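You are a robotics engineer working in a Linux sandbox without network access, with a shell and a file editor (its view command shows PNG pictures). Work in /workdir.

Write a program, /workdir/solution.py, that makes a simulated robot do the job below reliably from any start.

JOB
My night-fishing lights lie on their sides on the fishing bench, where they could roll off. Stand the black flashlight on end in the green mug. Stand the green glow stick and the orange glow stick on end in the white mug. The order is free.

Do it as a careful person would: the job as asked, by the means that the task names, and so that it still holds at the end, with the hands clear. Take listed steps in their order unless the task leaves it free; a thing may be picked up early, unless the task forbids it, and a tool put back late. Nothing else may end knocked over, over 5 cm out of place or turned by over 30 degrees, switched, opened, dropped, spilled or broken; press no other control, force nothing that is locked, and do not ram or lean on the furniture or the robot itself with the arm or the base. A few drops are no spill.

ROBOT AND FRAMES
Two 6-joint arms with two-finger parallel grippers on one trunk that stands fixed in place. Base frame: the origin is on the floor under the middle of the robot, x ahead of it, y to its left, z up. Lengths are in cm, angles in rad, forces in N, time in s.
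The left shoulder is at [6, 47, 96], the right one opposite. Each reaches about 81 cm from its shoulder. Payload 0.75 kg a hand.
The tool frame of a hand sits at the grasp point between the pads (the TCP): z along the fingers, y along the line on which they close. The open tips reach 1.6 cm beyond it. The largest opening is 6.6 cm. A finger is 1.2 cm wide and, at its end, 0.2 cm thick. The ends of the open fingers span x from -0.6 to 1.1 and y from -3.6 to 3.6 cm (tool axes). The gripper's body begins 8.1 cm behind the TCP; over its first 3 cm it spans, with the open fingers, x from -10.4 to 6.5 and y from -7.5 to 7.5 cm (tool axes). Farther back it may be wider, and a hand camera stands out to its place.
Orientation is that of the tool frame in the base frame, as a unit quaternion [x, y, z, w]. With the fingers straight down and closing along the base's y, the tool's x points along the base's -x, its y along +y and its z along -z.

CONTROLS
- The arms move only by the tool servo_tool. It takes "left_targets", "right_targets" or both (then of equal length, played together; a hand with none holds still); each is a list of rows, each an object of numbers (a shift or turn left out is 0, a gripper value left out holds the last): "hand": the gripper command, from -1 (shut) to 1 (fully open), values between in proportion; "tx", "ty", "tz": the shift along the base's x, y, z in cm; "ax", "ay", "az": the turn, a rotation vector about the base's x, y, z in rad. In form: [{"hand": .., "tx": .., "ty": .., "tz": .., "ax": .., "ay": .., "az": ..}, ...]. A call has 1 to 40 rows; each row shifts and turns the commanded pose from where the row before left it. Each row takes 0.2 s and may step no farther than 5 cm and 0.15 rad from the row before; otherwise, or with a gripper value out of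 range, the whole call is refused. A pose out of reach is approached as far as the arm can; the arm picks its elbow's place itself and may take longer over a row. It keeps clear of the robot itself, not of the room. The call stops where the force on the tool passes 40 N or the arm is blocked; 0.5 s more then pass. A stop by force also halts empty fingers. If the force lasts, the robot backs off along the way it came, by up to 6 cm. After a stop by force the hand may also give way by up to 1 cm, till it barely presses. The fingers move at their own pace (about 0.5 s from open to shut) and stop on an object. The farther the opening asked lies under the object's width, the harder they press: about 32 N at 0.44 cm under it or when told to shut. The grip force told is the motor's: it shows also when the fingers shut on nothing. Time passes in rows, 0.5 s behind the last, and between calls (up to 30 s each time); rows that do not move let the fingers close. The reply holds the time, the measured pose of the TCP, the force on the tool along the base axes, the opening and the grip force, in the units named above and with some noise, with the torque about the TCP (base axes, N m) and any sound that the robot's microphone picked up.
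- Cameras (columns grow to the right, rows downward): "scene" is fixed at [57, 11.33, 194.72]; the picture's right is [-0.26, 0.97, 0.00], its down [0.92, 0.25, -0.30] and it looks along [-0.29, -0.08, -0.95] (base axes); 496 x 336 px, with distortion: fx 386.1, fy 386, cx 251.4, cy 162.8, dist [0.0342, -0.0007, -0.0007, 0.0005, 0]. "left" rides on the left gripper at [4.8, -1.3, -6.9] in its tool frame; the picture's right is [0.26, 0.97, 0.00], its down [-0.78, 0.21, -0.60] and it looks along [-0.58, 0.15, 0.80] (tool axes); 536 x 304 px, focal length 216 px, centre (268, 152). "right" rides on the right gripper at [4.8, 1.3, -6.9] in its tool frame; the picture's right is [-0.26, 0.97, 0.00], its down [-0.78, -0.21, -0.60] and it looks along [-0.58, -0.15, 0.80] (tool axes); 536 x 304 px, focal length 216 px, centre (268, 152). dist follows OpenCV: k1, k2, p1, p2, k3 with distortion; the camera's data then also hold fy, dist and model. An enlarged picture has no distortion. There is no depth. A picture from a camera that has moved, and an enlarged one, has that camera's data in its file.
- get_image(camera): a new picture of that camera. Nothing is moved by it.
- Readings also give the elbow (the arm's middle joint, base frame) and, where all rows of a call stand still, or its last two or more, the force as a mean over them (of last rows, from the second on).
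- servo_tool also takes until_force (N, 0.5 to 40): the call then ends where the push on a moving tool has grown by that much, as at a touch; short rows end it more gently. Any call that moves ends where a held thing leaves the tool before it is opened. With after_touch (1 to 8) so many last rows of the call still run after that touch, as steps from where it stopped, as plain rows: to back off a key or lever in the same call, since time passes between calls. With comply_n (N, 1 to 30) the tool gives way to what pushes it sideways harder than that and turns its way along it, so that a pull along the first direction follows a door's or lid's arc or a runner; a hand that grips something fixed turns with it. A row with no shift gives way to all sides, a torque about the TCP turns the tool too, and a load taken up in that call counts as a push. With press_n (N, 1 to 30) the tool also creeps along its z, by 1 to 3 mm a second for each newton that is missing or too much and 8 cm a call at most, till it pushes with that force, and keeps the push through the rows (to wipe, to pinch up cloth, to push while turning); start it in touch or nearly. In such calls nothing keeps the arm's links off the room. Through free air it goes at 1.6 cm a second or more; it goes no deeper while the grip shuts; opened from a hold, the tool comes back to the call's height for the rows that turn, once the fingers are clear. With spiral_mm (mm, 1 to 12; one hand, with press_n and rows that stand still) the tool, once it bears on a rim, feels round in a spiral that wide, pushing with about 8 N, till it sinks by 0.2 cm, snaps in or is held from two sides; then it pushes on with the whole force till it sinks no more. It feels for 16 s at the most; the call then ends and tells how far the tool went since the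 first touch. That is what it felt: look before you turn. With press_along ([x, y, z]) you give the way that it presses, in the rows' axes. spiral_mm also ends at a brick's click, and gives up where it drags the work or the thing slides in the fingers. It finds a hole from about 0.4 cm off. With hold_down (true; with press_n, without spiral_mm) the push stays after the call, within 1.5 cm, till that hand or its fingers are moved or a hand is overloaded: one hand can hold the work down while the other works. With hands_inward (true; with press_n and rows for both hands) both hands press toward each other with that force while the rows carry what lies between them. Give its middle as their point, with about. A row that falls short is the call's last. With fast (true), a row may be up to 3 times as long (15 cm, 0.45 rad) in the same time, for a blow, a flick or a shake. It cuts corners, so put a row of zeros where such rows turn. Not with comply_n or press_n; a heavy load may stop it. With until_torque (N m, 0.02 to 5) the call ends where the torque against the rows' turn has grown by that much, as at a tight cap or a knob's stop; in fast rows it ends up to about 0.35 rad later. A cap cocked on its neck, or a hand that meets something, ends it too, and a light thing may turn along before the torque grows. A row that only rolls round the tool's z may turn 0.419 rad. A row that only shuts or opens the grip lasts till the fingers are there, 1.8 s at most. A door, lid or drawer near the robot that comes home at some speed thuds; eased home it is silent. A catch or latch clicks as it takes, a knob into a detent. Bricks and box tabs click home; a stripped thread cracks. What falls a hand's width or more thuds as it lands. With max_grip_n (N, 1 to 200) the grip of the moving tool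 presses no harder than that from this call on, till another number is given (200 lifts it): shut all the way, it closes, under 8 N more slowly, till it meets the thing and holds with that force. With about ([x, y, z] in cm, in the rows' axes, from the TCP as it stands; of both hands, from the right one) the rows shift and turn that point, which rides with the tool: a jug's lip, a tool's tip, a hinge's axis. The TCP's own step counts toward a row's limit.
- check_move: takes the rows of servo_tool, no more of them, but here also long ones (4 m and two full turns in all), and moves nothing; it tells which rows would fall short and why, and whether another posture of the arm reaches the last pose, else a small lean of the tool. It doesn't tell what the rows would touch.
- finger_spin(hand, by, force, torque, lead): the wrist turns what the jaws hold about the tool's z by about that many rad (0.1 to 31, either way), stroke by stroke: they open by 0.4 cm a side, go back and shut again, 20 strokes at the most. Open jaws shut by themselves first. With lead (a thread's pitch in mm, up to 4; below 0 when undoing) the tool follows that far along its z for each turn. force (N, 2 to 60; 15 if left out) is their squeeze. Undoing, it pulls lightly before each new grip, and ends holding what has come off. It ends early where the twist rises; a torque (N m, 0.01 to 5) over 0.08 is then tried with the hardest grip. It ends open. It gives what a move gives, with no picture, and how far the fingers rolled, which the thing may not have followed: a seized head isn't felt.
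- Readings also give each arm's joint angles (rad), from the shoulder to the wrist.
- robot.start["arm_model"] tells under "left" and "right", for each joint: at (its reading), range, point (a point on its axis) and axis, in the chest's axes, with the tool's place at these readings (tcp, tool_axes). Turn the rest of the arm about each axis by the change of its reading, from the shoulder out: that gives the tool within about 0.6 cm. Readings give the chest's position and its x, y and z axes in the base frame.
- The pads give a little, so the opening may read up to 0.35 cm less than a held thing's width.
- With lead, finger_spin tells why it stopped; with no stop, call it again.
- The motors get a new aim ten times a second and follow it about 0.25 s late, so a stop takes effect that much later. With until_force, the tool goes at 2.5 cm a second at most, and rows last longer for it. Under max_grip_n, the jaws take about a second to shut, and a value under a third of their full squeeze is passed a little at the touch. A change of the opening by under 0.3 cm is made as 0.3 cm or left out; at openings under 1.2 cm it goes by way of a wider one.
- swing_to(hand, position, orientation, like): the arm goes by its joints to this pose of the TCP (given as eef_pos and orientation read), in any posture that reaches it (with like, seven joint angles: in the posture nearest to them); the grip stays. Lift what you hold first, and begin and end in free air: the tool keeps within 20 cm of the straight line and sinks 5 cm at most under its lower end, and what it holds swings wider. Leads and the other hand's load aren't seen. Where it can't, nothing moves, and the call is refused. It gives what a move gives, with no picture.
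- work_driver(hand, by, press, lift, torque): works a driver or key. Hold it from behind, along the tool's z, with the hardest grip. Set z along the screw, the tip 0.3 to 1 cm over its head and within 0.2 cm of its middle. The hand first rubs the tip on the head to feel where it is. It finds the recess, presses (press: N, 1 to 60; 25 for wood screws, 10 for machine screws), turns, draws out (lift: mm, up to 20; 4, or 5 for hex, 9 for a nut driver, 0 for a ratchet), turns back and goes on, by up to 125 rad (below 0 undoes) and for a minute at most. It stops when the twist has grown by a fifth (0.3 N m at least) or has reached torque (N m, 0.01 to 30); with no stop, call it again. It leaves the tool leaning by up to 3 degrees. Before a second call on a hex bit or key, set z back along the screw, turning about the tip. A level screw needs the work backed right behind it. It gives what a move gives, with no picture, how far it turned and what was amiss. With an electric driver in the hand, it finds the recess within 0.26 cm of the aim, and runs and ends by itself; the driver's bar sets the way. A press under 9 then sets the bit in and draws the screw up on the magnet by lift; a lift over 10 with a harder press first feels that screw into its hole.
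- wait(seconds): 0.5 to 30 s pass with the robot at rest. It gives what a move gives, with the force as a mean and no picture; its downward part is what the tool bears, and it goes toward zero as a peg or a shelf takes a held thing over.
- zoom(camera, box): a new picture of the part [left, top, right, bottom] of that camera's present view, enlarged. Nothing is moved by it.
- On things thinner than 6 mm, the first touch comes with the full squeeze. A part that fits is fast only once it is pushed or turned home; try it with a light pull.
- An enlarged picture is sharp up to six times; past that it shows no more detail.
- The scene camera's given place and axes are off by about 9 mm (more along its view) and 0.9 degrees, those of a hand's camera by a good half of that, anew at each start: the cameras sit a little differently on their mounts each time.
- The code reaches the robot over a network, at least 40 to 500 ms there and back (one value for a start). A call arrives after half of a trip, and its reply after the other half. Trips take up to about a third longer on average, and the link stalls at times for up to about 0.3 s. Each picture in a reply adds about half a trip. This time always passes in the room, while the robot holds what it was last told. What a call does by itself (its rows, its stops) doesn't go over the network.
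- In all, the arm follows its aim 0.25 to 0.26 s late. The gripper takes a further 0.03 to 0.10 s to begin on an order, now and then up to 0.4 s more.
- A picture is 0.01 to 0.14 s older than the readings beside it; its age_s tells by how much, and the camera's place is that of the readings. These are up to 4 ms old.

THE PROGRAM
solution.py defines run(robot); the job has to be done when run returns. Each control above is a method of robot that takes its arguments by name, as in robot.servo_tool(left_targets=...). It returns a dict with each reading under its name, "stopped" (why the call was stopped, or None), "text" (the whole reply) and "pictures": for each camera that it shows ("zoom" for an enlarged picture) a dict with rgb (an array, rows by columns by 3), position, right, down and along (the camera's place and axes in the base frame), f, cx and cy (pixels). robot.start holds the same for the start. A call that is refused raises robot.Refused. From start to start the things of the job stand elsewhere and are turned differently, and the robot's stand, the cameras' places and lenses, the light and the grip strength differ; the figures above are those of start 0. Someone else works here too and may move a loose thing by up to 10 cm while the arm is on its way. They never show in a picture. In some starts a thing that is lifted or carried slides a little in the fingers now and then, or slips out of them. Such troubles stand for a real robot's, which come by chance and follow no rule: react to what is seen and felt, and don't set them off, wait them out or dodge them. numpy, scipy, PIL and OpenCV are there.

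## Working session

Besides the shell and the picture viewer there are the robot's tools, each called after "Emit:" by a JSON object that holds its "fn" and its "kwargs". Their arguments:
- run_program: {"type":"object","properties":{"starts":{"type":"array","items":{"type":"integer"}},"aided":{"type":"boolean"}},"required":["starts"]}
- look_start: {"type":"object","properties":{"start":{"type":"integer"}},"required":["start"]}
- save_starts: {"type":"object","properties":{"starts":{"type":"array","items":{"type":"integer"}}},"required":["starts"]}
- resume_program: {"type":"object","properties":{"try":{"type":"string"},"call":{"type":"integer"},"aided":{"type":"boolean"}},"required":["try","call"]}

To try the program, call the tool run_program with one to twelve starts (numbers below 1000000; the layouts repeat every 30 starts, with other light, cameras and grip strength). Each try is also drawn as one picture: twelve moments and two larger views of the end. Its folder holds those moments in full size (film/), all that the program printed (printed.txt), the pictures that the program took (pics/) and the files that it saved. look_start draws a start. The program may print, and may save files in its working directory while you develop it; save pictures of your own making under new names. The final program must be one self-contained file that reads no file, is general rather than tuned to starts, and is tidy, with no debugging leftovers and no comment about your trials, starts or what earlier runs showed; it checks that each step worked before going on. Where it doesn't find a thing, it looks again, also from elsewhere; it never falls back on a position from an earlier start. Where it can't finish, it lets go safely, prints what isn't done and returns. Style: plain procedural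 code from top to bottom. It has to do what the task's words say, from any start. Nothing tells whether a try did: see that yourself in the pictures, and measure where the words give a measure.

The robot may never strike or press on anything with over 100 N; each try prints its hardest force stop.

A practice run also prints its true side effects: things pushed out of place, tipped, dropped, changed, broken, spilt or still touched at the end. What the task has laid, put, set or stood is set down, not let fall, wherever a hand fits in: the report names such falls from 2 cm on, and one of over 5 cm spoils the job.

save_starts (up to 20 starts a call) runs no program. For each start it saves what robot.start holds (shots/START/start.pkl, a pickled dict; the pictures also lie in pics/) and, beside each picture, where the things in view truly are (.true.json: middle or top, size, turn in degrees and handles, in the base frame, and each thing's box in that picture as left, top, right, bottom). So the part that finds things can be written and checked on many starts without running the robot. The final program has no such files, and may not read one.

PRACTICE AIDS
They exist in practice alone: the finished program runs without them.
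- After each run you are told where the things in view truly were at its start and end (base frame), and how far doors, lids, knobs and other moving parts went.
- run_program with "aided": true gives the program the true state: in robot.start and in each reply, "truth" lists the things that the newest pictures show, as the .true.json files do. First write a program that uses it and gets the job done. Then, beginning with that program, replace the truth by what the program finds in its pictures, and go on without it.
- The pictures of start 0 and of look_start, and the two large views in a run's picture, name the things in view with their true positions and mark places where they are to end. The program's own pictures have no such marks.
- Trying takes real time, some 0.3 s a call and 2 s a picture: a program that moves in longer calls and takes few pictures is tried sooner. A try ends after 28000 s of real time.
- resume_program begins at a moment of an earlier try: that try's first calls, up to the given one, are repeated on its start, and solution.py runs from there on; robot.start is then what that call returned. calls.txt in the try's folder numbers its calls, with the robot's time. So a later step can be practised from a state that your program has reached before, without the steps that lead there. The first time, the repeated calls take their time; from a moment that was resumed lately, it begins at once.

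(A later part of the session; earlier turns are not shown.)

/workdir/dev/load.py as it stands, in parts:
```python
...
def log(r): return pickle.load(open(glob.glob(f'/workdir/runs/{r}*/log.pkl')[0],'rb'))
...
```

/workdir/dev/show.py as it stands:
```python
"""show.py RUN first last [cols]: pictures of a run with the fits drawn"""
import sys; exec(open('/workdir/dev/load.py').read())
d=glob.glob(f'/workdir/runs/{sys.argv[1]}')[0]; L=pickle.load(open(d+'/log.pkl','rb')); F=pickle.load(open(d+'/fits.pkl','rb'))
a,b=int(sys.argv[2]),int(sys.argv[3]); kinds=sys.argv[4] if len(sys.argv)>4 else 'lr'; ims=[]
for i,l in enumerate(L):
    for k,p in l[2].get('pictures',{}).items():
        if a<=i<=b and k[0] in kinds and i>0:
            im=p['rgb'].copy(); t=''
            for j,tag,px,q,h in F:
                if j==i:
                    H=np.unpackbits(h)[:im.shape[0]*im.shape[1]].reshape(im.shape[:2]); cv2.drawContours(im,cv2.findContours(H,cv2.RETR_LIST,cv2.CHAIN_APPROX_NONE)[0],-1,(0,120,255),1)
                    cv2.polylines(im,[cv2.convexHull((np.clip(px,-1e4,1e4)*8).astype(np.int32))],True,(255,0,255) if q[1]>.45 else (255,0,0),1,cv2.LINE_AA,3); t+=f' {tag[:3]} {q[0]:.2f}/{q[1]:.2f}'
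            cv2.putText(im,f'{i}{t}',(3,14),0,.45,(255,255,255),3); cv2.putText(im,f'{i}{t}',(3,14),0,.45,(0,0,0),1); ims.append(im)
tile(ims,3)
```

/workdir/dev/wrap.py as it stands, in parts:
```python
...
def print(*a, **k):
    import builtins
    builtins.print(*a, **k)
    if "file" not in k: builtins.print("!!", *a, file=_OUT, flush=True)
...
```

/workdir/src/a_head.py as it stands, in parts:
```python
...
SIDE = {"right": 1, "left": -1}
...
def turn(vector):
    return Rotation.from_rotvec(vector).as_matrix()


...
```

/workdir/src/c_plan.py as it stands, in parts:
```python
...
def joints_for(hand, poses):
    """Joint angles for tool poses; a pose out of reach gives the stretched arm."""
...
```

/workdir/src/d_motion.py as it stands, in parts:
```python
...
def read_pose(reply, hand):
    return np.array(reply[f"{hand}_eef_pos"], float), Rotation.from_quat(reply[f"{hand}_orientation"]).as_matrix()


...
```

```bash
cd /workdir; cut -c1-230 runs/007_start2/dev.txt | head -150
```

```text
[8] survey: {'green mug': ([ 46.51, -32.04,  97.5 ]), 'white mug': ([50.57,  5.56, 97.5 ]), 'green stick': ([ 46.65, -16.17,  88.7 ]), 'orange stick': ([54.9 , 17.43, 88.7 ])}[]
[9] swing: True [ 41.48 -32.14 109.44] q [ 0.4   0.1   1.33 -0.    1.72  0.39]
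[10] fit_mug: mug [ 45.51 -31.84  97.67] z[-0.02 -0.01  1.  ] q 0.58 0.58
[10] fit_mug: mug [ 45.47 -31.83  97.7 ] z[-0.02 -0.01  1.  ] q 0.57 0.57
[10] fit_mug: mug [ 57.37 -29.8   97.55] z[-0. -0.  1.] q 0.08 0.08
[10] fit_mug: mug [ 34.99 -29.44  97.48] z[-0. -0.  1.] q 0.05 0.19
[10] locate_mug: [ 45.29 -31.91  97.6 ] twist [ 0.34  1.05 -0.  ]
[11] swing: True [ 29.72 -46.88 116.07] q [-0.   -0.35  1.59  0.01  1.9   0.  ]
[11] calibrate_scene: True [-1.22  0.13  0.  ] [np.float64(0.99), np.float64(0.72)]
[12] swing: True [ 40.15 -31.35 108.87] q [ 0.43  0.06  1.4  -0.01  1.68  0.43]
[13] fit_mug: mug [ 45.43 -31.91  97.54] z[-0.04 -0.    1.  ] q 0.66 0.66
[13] fit_mug: mug [ 45.44 -31.92  97.54] z[-0.04 -0.01  1.  ] q 0.68 0.68
[13] locate_mug: [ 45.02 -32.    97.36] twist [ 0.39  2.1  -0.02]
[13] fit_light: flashlight [ 45.18 -31.89  93.33] z[ 0.26 -0.21 -0.94] q 0.39 0.39
[13] note_if_standing: True
[13] fit_light: flashlight [ 36.33 -28.66  89.87] z[ 0.08  1.   -0.  ] q 0.15 0.28
[13] fit_light: flashlight [ 44.05 -47.29  89.86] z[-0.08  1.    0.  ] q 0.12 0.12
[13] fit_light: flashlight [ 54.7  -42.95  89.94] z[-0.33  0.94  0.  ] q 0.12 0.15
[14] swing: True [ 29.71 -46.88 116.1 ] q [-0.   -0.35  1.58  0.01  1.91  0.  ]
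[15] plan_next: orange stick left direct True slant 60 inset 3.0 roll 0.0 gap 2.0 score 5.0
[16] set_fingers: 4.0 -> 4.0 at [ 29.91  46.99 115.95]
[17] swing: True [ 41.97  19.76 100.74] q [ 0.78  0.06  1.75 -0.37  0.94  0.76]
[18] fit_light: orange stick [54.42 17.39 89.22] z[ 0.99 -0.16 -0.02] q 0.84 0.84
[20] go_to: True [46.48 18.65 96.43] err [-0.19 -0.38 -0.23] 0.8
[21] fit_light: orange stick [53.89 17.18 89.35] z[ 0.99 -0.17 -0.03] q 0.88 0.88
[24] go_to: True [47.94 18.2  93.14] err [0.33 0.25 0.17] 0.5
[25] fit_light: orange stick [53.95 17.18 89.14] z[ 0.99 -0.16 -0.02] q 0.89 0.89
[28] go_to: True [49.12 17.95 90.91] err [ 0.13  0.13 -0.09] 0.1
[30] set_fingers: 0.0 -> 1.46 at [49.5  17.85 90.29]
[32] swing: True [ 51.68   6.59 111.62] q [0.53 0.47 0.98 0.72 1.07 2.31]
[33] fit_light: orange stick [-3.4   0.05  3.98] z[-0.88  0.01  0.48] q 0.47 0.81
[33] see_held: tip in light [-0.32 -0.01 -4.39] slant 61
[33] fit_mug: mug [49.83  5.76 97.44] z[-0.02 -0.01  1.  ] q 0.27 1.00
[33] locate_mug: [49.56  5.68 97.48] twist [-0.68 -0.02 -0.91]
[35] go_to: True [ 51.24   7.48 110.58] err [-0.15 -0.19  0.08] 0.3
[36] fit_light: orange stick [-3.5   0.2   4.84] z[-0.87  0.02  0.5 ] q 0.53 0.90
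[36] see_held: tip in light [-0.91 -0.12 -4.91] slant 60
[36] fit_mug: mug [49.45  5.73 97.45] z[-0. -0.  1.] q 0.22 0.75
[36] locate_mug: [49.42  5.7  97.46] twist [-0.77  0.06 -1.07]
[39] go_to: True [ 51.07   8.07 110.69] err [0.31 0.44 0.6 ] 0.8
[40] fit_light: orange stick [-3.15  0.31  5.07] z[-0.82  0.04  0.57] q 0.53 0.87
[40] see_held: tip in light [-0.88 -0.12 -4.82] slant 55
[40] fit_mug: mug [49.45  5.73 97.46] z[ 0. -0.  1.] q 0.16 0.61
[40] fit_mug: mug [49.6   5.86 97.56] z[0.01 0.01 1.  ] q 0.17 0.64
[40] fit_mug: mug [36.94 -5.7  97.56] z[0. 0. 1.] q 0.05 0.10
[40] fit_mug: mug [53.27 14.8  97.47] z[-0.  0.  1.] q 0.01 0.03
[40] locate_mug: None twist [-0.77  0.06 -1.07]
!! The white mug is not to be seen.
[41] swing: True [ 47.65  19.78 102.81] q [ 0.62  0.17  1.54 -0.13  0.97  0.26]
[44] go_to: True [47.82 19.77 90.79] err [ 0.2   0.28 -0.01] 0.3
[46] set_fingers: 2.4 -> 2.36 at [48.   19.71 90.6 ]
[48] set_fingers: 6.6 -> 6.6 at [44.92 20.51 93.56]
[49] set_fingers: 6.6 -> 6.6 at [44.91 20.51 93.56]
[51] swing: True [ 30.47  47.01 117.27] q [-0.   -0.32  1.52  0.    1.92  0.02]
[57] survey: {'green mug': ([ 45.29, -31.91,  97.5 ]), 'white mug': ([49.35,  5.69, 97.5 ]), 'flashlight': ([ 45.45, -31.81,  93.47]), 'green stick': ([ 45.43, -16.03,  88.7 ]), 'orange stick': ([51.84, 17.81, 88.7 ])}['flashlight
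[57] plan_next: orange stick left direct True slant 60 inset 3.0 roll 0.0 gap 2.0 score 5.0
[58] set_fingers: 4.0 -> 4.0 at [ 30.34  47.13 117.22]
[59] swing: True [ 40.86  22.05 101.13] q [ 0.68 -0.05  1.88 -0.17  0.83  0.31]
[60] fit_light: orange stick [52.92 17.69 88.6 ] z[ 0.92 -0.4  -0.  ] q 0.87 0.87
[62] go_to: True [45.56 20.93 95.75] err [-0.19 -0.43  0.08] 0.4
[63] fit_light: orange stick [52.41 19.01 88.6 ] z[ 0.92 -0.4  -0.  ] q 0.00 0.00
!! The orange stick is not where it was.
[64] set_fingers: 4.0 -> 4.0 at [45.37 20.46 95.86]
[66] swing: True [ 30.32  47.24 117.12] q [-0.02 -0.33  1.53  0.01  1.92  0.  ]
[72] survey: {'green mug': ([ 45.29, -31.91,  97.5 ]), 'white mug': ([49.35,  5.69, 97.5 ]), 'flashlight': ([ 45.45, -31.81,  93.47]), 'green stick': ([ 45.44, -16.03,  88.7 ]), 'orange stick': ([49.42, 23.1 , 88.7 ])}['flashlight
[72] plan_next: green stick right direct True slant 60 inset 3.0 roll -0.18 gap 1.6 score 4.3
[73] set_fingers: 4.0 -> 4.0 at [ 29.28 -47.04 116.24]
[74] swing: True [ 34.3  -20.34 101.13] q [ 0.9  -0.16  2.01 -0.37  0.86  0.39]
[75] fit_light: green stick [ 45.63 -16.99  88.  ] z[ 0.83  0.56 -0.03] q 0.96 0.96
[76] go_to: True [ 38.22 -20.4   95.32] err [ 0.28 -0.28 -0.02] 0.4
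[77] fit_light: green stick [ 46.18 -17.18  88.12] z[ 0.83  0.55 -0.03] q 0.96 0.96
[80] go_to: True [ 40.74 -19.92  92.03] err [0.03 0.18 0.17] 0.5
[81] fit_light: green stick [ 46.64 -17.13  88.04] z[ 0.83  0.56 -0.  ] q 0.88 0.88
[83] go_to: True [ 42.37 -19.54  89.9 ] err [-0.07  0.    0.17] 0.4
[85] set_fingers: 0.0 -> 1.32 at [ 42.76 -18.91  89.77]
[88] swing: True [ 50.3    5.83 111.07] q [ 0.95  0.88  0.25 -0.31  1.16 -2.75]
[89] fit_light: green stick [-4.16 -0.01  4.02] z[-0.86  0.01  0.51] q 0.32 0.67
[89] see_held: tip in light [ 0.19  0.03 -5.06] slant 59
[89] fit_mug: mug [49.69  5.46 97.52] z[ 0.02 -0.01  1.  ] q 0.33 1.02
[89] locate_mug: [49.94  5.29 97.51] twist [-0.71  0.5  -0.93]
[92] go_to: True [ 51.11   4.5  111.37] err [ 0.45 -0.44  0.14] 0.5
[93] fit_light: green stick [-2.87 -0.01  3.23] z[-0.86  0.01  0.51] q 0.35 0.60
[93] see_held: tip in light [ 0.21  0.   -3.56] slant 60
[93] fit_mug: mug [49.98  5.05 97.66] z[ 0.01 -0.01  1.  ] q 0.38 1.00
[93] locate_mug: [50.05  4.95 97.65] twist [-1.    0.55 -1.37]
[96] go_to: True [ 51.13   4.19 106.  ] err [-0.55  0.26 -0.01] 1.0
[97] fit_light: green stick [-2.89 -0.01  3.24] z[-0.86  0.01  0.51] q 0.43 0.74
[97] see_held: tip in light [ 0.2   0.   -3.59] slant 60
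[97] fit_mug: mug [50.29  4.7  97.6 ] z[ 0. -0.  1.] q 0.24 1.03
[97] locate_mug: [50.32  4.68 97.6 ] twist [-1.13  0.64 -1.58]
[100] go_to: True [ 51.4    3.91 100.58] err [ 0.51 -0.35  0.06] 0.5
[102] set_fingers: 2.4 -> 2.36 at [50.8   4.26 99.75]
[104] set_fingers: 6.6 -> 6.56 at [ 47.5    1.73 102.05]
[105] fit_light: green stick [51.89  5.5  95.49] z[ 0.07  0.11 -0.99] q 0.85 0.85
[105] note_if_standing: True
[107] swing: True [ 30.21 -47.14 118.53] q [ 0.   -0.27  1.43 -0.01  2.04  0.01]
[112] survey: {'green mug': ([ 45.29, -31.9 ,  97.5 ]), 'white mug': ([49.34,  5.69, 97.5 ]), 'flashlight': ([ 45.45, -31.8 ,  93.47]), 'green stick': ([50.92,  6.5 , 95.4 ]), 'orange stick': ([49.42, 23.1 , 88.7 ])}['flashlight',
[112] plan_next: orange stick left direct True slant 60 inset 3.0 roll 0.18 gap 1.6 score 4.3
[113] set_fingers: 4.0 -> 4.0 at [ 29.81  47.22 117.23]
[114] swing: True [ 37.97  25.62 101.07] q [ 0.74 -0.17  2.03 -0.39  0.87  0.43]
[115] fit_light: orange stick [50.55 22.83 88.81] z[ 0.91 -0.42 -0.  ] q 1.00 1.00
[116] go_to: True [42.7  25.01 96.03] err [0.31 0.25 0.17] 0.4
[117] fit_light: orange stick [50.  22.7 88.9] z[ 0.9  -0.43 -0.01] q 0.92 0.92
[118] go_to: True [44.22 24.61 92.74] err [-0.19  0.12 -0.05] 0.5
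[119] fit_light: orange stick [49.76 22.54 88.93] z[ 0.9  -0.43 -0.01] q 0.90 0.90
[122] go_to: True [45.19 24.32 90.81] err [ 0.05  0.28 -0.14] 0.7
[124] set_fingers: 0.0 -> 1.44 at [45.63 23.82 90.33]
[126] swing: True [ 45.78   3.9  116.54] q [ 1.1   0.59  0.67 -0.94  1.43 -2.08]
[127] fit_light: orange stick [-3.15  0.05  3.69] z[-0.87  0.02  0.49] q 0.57 0.92
[127] see_held: tip in light [-0.12  0.01 -4.03] slant 60
[127] fit_mug: mug [50.52  4.74 97.61] z[-0.04 -0.02  1.  ] q 0.24 0.77
[127] locate_mug: [49.78  4.34 97.43] twist [-0.63 -2.31 -0.84]
[130] go_to: True [ 46.02   3.61 110.07] err [-0.01  0.05  0.31] 0.5
[131] fit_light: orange stick [-2.99  0.08  3.92] z[-0.85  0.03  0.53] q 0.53 0.85
[131] see_held: tip in light [-0.2  -0.02 -4.02] slant 58
[131] fit_mug: mug [49.77  4.22 97.41] z[-0. -0.  1.] q 0.26 0.97
[131] locate_mug: [49.74  4.21 97.4 ] twist [-0.65 -2.43 -0.87]
[134] go_to: True [ 45.92   3.46 106.1 ] err [0.46 0.31 0.18] 0.3
[135] fit_light: orange stick [-2.98  0.12  4.11] z[-0.84  0.03  0.54] q 0.51 0.81
[135] see_held: tip in light [-0.32 -0.07 -4.12] slant 57
[135] fit_mug: mug [49.77  4.29 97.36] z[ 0. -0.  1.] q 0.19 1.00
[135] locate_mug: None twist [-0.65 -2.43 -0.87]
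[138] go_to: True [ 45.79   3.47 100.8 ] err [-0.24 -0.22  0.2 ] 0.1
[140] set_fingers: 2.5 -> 2.52 at [ 46.04   3.75 100.34]
[142] set_fingers: 6.6 -> 6.52 at [ 41.28   3.1  102.37]
[143] fit_light: orange stick [49.75  4.4  95.47] z[ 0.26  0.   -0.96] q 0.76 0.76
[143] note_if_standing: True
[144] swing: True [ 30.52  47.47 117.93] q [ 0.   -0.28  1.46 -0.03  2.    0.04]
[148] survey: {'green mug': ([ 45.28, -31.9 ,  97.5 ]), 'white mug': ([49.2 ,  5.72, 97.5 ]), 'flashlight': ([ 45.44, -31.8 ,  93.47]), 'green stick': ([50.78,  6.54, 95.4 ]), 'orange stick': ([49.2 ,  5.91, 95.57])}['flashlight',
!! The flashlight stands in the green mug.
!! The green stick stands in the white mug.
!! The orange stick stands in the white mug.
real time 461 cpu 15
```

View /workdir/runs/007_start2/film.png

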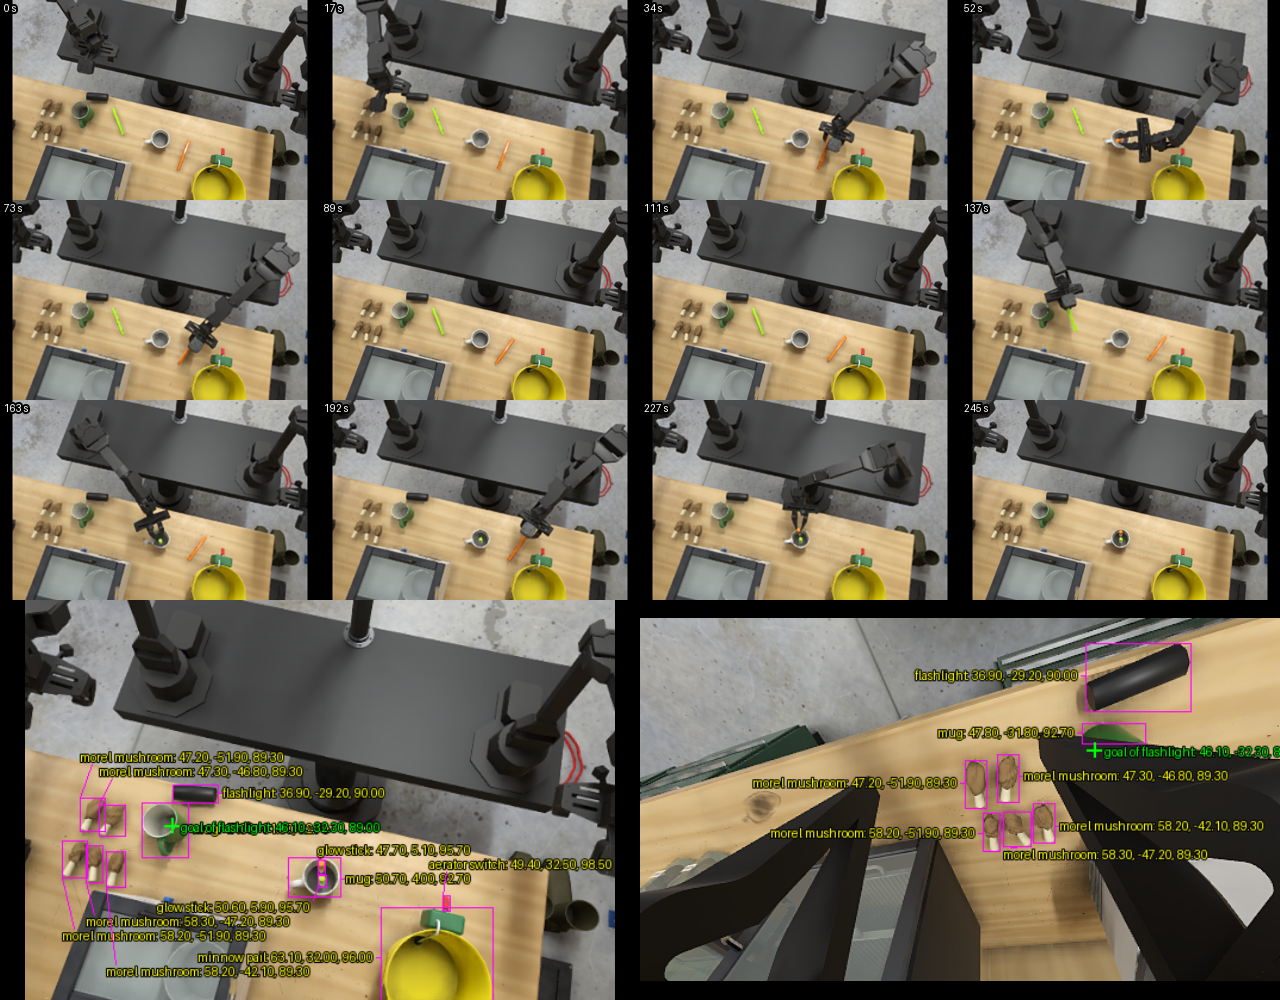

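```bash
cd /workdir; python dev/show.py '007*' 3 40 lrsz
```

```text
(no output)
```

View /workdir/dev/v.png

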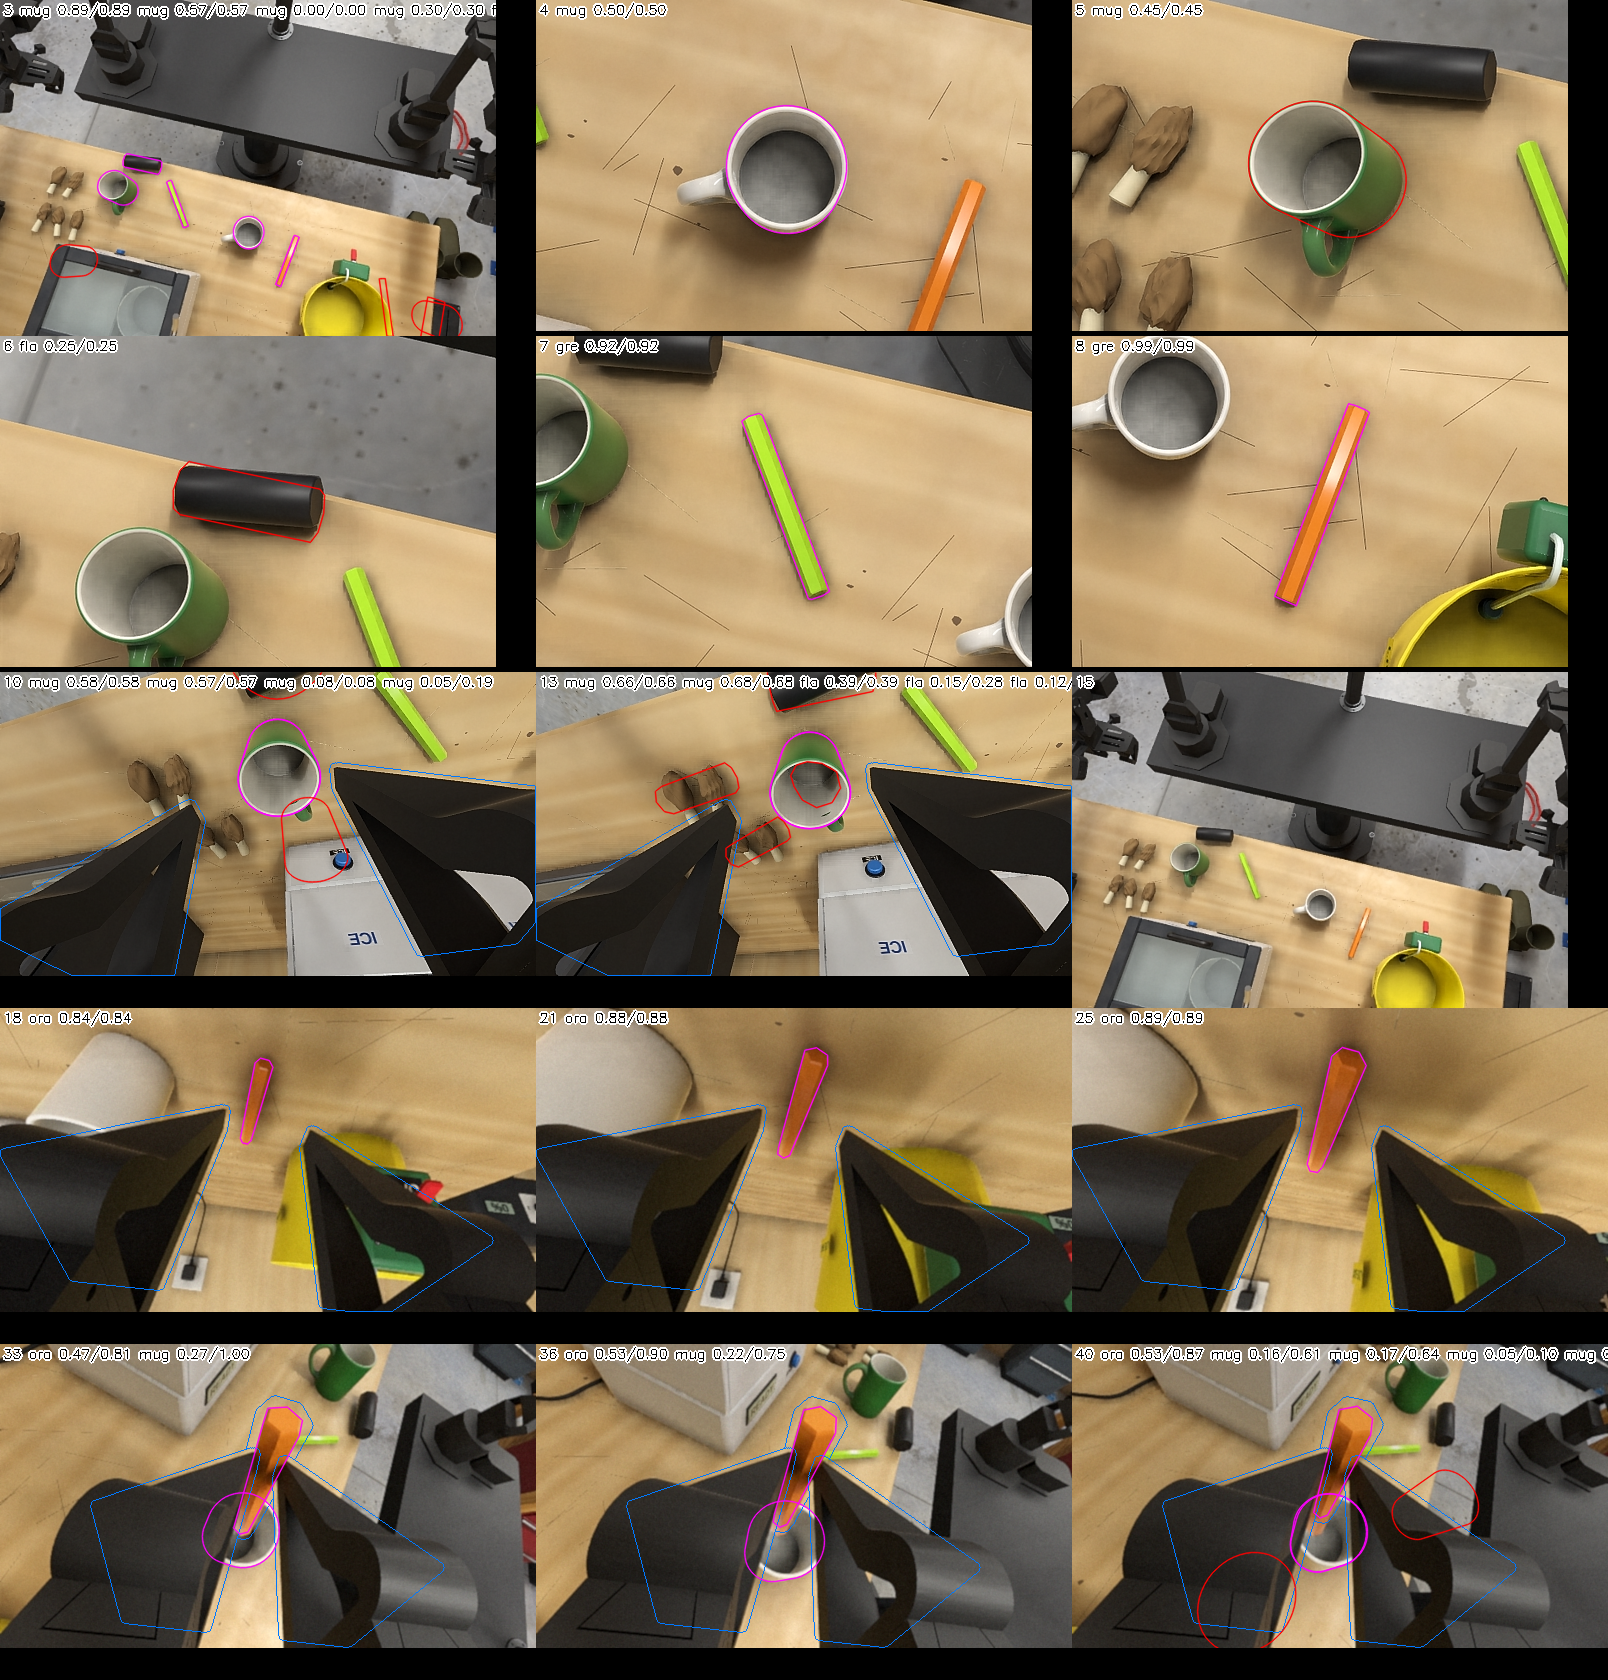

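```bash
cd /workdir; python dev/show.py '007*' 81 143 lr
```

```text
(no output)
```

View /workdir/dev/v.png

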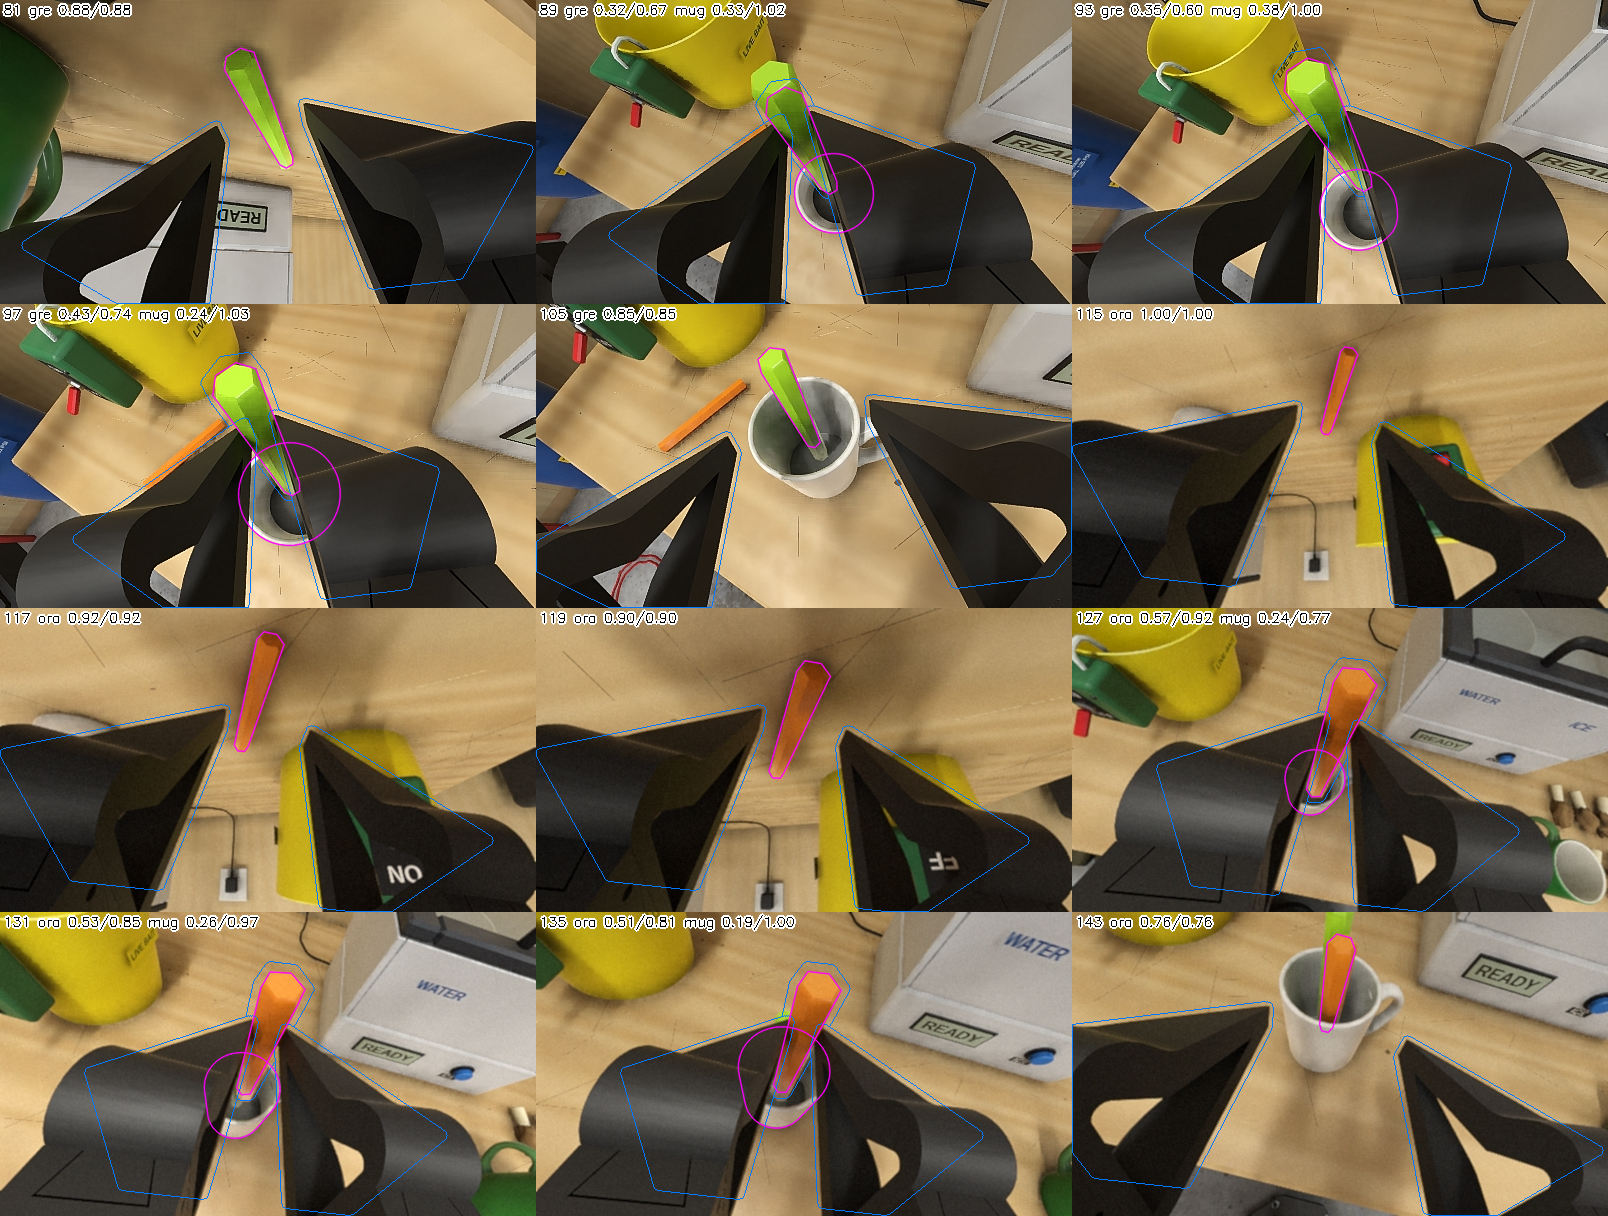

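```bash
cd /workdir; cat > dev/t_lag.py <<'E'
import sys; exec(open('/workdir/dev/load.py').read())
L=log(sys.argv[1]); a,b=int(sys.argv[2]),int(sys.argv[3])
cmd={h:read_pose(L[0][2],h) for h in SIDE}; last={h:(joints_for(h,[cmd[h]])[0],)*2 for h in SIDE}
np.set_printoptions(formatter={'int':lambda v:f'{v:4d}'})
for i,(n,k,r) in enumerate(L):
    if n!='servo_tool': continue
    h='left' if 'left_targets' in k else 'right'; p,R=cmd[h]
    for w in k[h+'_targets']:
        p=p+[w.get(x,0) for x in('tx','ty','tz')]; R=turn([w.get(x,0) for x in('ax','ay','az')])@R
    cmd[h]=p,R; qc=joints_for(h,[cmd[h]])[0]; q=np.delete(r[h+'_joint angles'],2)
    f=lambda v:np.clip((v*1000).round().astype(int),-999,999)
    if a<=i<=b: print(i,h[0],'dcmd',f(qc-last[h][0]),'dq',f(q-last[h][1]),'lag',f(qc-q),'F',np.array(r[h+'_contact_force']).round(0))
    last[h]=qc,q
E
python dev/t_lag.py 007 17 47; python dev/t_lag.py 007 88 103
```

```text
17 l dcmd [ 771  434  153 -360 -958  753] dq [ 774  412  164 -362 -955  757] lag [   1   11   -9    2   -3   -1] F [ 2. -1.  7.]
19 l dcmd [ -76  158  -84   -5 -127   -1] dq [ -68  164  -70  -12 -132    9] lag [  -6    4  -23    9    2  -11] F [-13.  10.  -2.]
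20 l dcmd [  24  -38   34    0   -4   -8] dq [  19    0    8    0    0   -7] lag [  -2  -34    3    9   -2  -11] F [ 14. -11.  -2.]
22 l dcmd [ -41  106  -17  -15  -88   18] dq [ -37   70    6  -14  -89   16] lag [  -6    2  -20    8   -1   -9] F [-12.   9.  -1.]
23 l dcmd [  24    5   -3   -2   10  -11] dq [  23    5   -4  -10    3    0] lag [  -5    2  -20   16    6  -20] F [-11.  11.  -2.]
24 l dcmd [ -25   -5    0   13   -9   -2] dq [ -23    0   -7   17    0  -12] lag [  -7   -2  -13   12   -3  -11] F [-6.  5.  1.]
26 l dcmd [  -2   70  -15  -33  -39   38] dq [  -2   65   -7  -33  -43   38] lag [  -7    3  -20   12    0  -11] F [-12.   9.   1.]
27 l dcmd [  11   -4   -4    7   -2    2] dq [   7    2   -5   -4   -2   14] lag [  -3   -3  -19   23    1  -23] F [-9.  7.  0.]
28 l dcmd [ -17    1   -3    8   12  -22] dq [ -10    0    0   11    0  -23] lag [ -10   -3  -22   20   13  -22] F [-10.   8.  -2.]
29 l dcmd [   5   21   -5  -14  -19   17] dq [   0   17  -10   -4   -2    9] lag [  -4    2  -17   10   -4  -14] F [-11.  11.   2.]
30 l dcmd [   0    0    0    0    0    0] dq [   0    2    0    0   -3    0] lag [  -4    0  -17   10   -1  -14] F [-8.  6.  2.]
31 l dcmd [  -5 -152 -267  122  371 -182] dq [  -4 -119 -264  123  366 -188] lag [  -6  -34  -20    9    4   -8] F [ -1.   0. -10.]
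32 l dcmd [-147  219 -368  999   -6  999] dq [-146  199 -417  999   23  999] lag [  -7  -14   29   31  -25  -24] F [ 3. -2.  6.]
34 l dcmd [ -22 -120  244  210 -174 -299] dq [ -23  -87  251  206 -183 -295] lag [  -6  -47   21   35  -16  -29] F [ 20. -12.   5.]
35 l dcmd [   9  -12   10   -8   -6   14] dq [   5  -14   14    3   -9    2] lag [  -2  -45   17   24  -13  -16] F [ 21. -10.   4.]
37 l dcmd [ -18   -4  -35  -41   36   27] dq [ -14   -2  -26  -40   38   33] lag [  -5  -47    8   23  -15  -22] F [-2. -0. -8.]
38 l dcmd [  19  -10   46   -2  -24  -15] dq [  16  -12   38   -5  -24   -7] lag [  -2  -45   16   26  -14  -31] F [ 21. -10.   4.]
39 l dcmd [ -26   37  -35   13   15   -4] dq [ -21    0  -21    8   10   -7] lag [  -7   -8    3   32   -9  -27] F [-18.   8.  -8.]
41 l dcmd [ 115 -212  298 -999   79 -999] dq [ 115 -188  304 -998   65 -999] lag [  -6  -31   -4   10    5  -12] F [ 15. -11.   1.]
42 l dcmd [   0  134  293  -76 -431  103] dq [  -5   97  293  -73 -428  100] lag [  -2    6   -4    7    1   -9] F [ 4. -2.  6.]
43 l dcmd [  18   17  -42    8   11   -9] dq [  16   19  -22    1    6   -4] lag [   0    5  -24   14    6  -14] F [-12.  10.   0.]
44 l dcmd [ -26  -12   18    3  -10   -2] dq [ -19    0    0   13    0  -12] lag [  -7   -8   -5    4   -3   -5] F [-3.  1. -1.]
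45 l dcmd [  23   31   25  -29  -40   32] dq [  10    0   15  -37  -35   33] lag [   6   23    5   12   -9   -6] F [ 2.  2. 17.]
46 l dcmd [   0    0    0    0    0    0] dq [   0    0    0   -3   -2    4] lag [   6   23    5   15   -7  -10] F [ 4. -2.  2.]
47 l dcmd [  16 -175   49   20  103  -14] dq [  25 -118   47   22   96  -11] lag [  -3  -34    8   14    0  -13] F [ 13. -10.  -3.]
88 r dcmd [  38  173 -333  -17  139 -405] dq [  39  218 -416  -17  175 -422] lag [  -1  -65  117   -5  -87   17] F [-3. -6.  0.]
90 r dcmd [ -40 -202  370  -28 -257   88] dq [ -35 -193  428  -30 -280   94] lag [  -6  -73   60   -3  -65   11] F [20. 28. 10.]
91 r dcmd [  19  -25   17   16  -23  -17] dq [  14  -32   29   12  -31  -12] lag [  -2  -67   48    1  -57    6] F [18. 24.  8.]
92 r dcmd [ -23    0    1  -15    0   13] dq [ -18   -3    6  -10   -4    7] lag [  -7  -64   43   -5  -53   13] F [15. 20.  4.]
94 r dcmd [  25  -43  256 -100 -189  140] dq [  19  -47  261  -93 -193  136] lag [  -1  -60   38  -12  -50   17] F [12. 17.  1.]
95 r dcmd [ -30   34  -21   19   -7  -20] dq [ -22    0  -10    4   -7   -3] lag [  -8  -26   27    4  -50   -1] F [-6. -9. -4.]
96 r dcmd [  23    3   29    9   10  -11] dq [  16    0   10   21    7  -26] lag [  -2  -22   46   -9  -47   15] F [2. 2. 4.]
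98 r dcmd [ -32   24  138 -107 -170  125] dq [ -25   10  156  -95 -163  115] lag [  -9   -8   29  -20  -54   25] F [2. 3. 7.]
99 r dcmd [  17    8  -15   20  -14  -21] dq [  11    7    3    4  -19    0] lag [  -3   -7   11   -5  -49    4] F [-13. -17.  -1.]
100 r dcmd [ -21   -6  -12    4   15   -9] dq [ -18    2   -7   10    2  -16] lag [  -6  -15    6  -11  -36   11] F [-10. -14.  -4.]
101 r dcmd [  24    7   38  -31  -17   32] dq [  21    0   19  -35   -5   35] lag [  -2   -8   24   -7  -48    7] F [1. 1. 5.]
102 r dcmd [   0    0    0    0    0    0] dq [   0    2    2    9   -2   -9] lag [  -2  -10   22  -16  -46   16] F [-0.  0.  5.]
103 r dcmd [  25 -201  193  -70    0   83] dq [  26 -163  190  -63   -5   75] lag [  -3  -47   26  -23  -42   24] F [13. 17. -2.]
```

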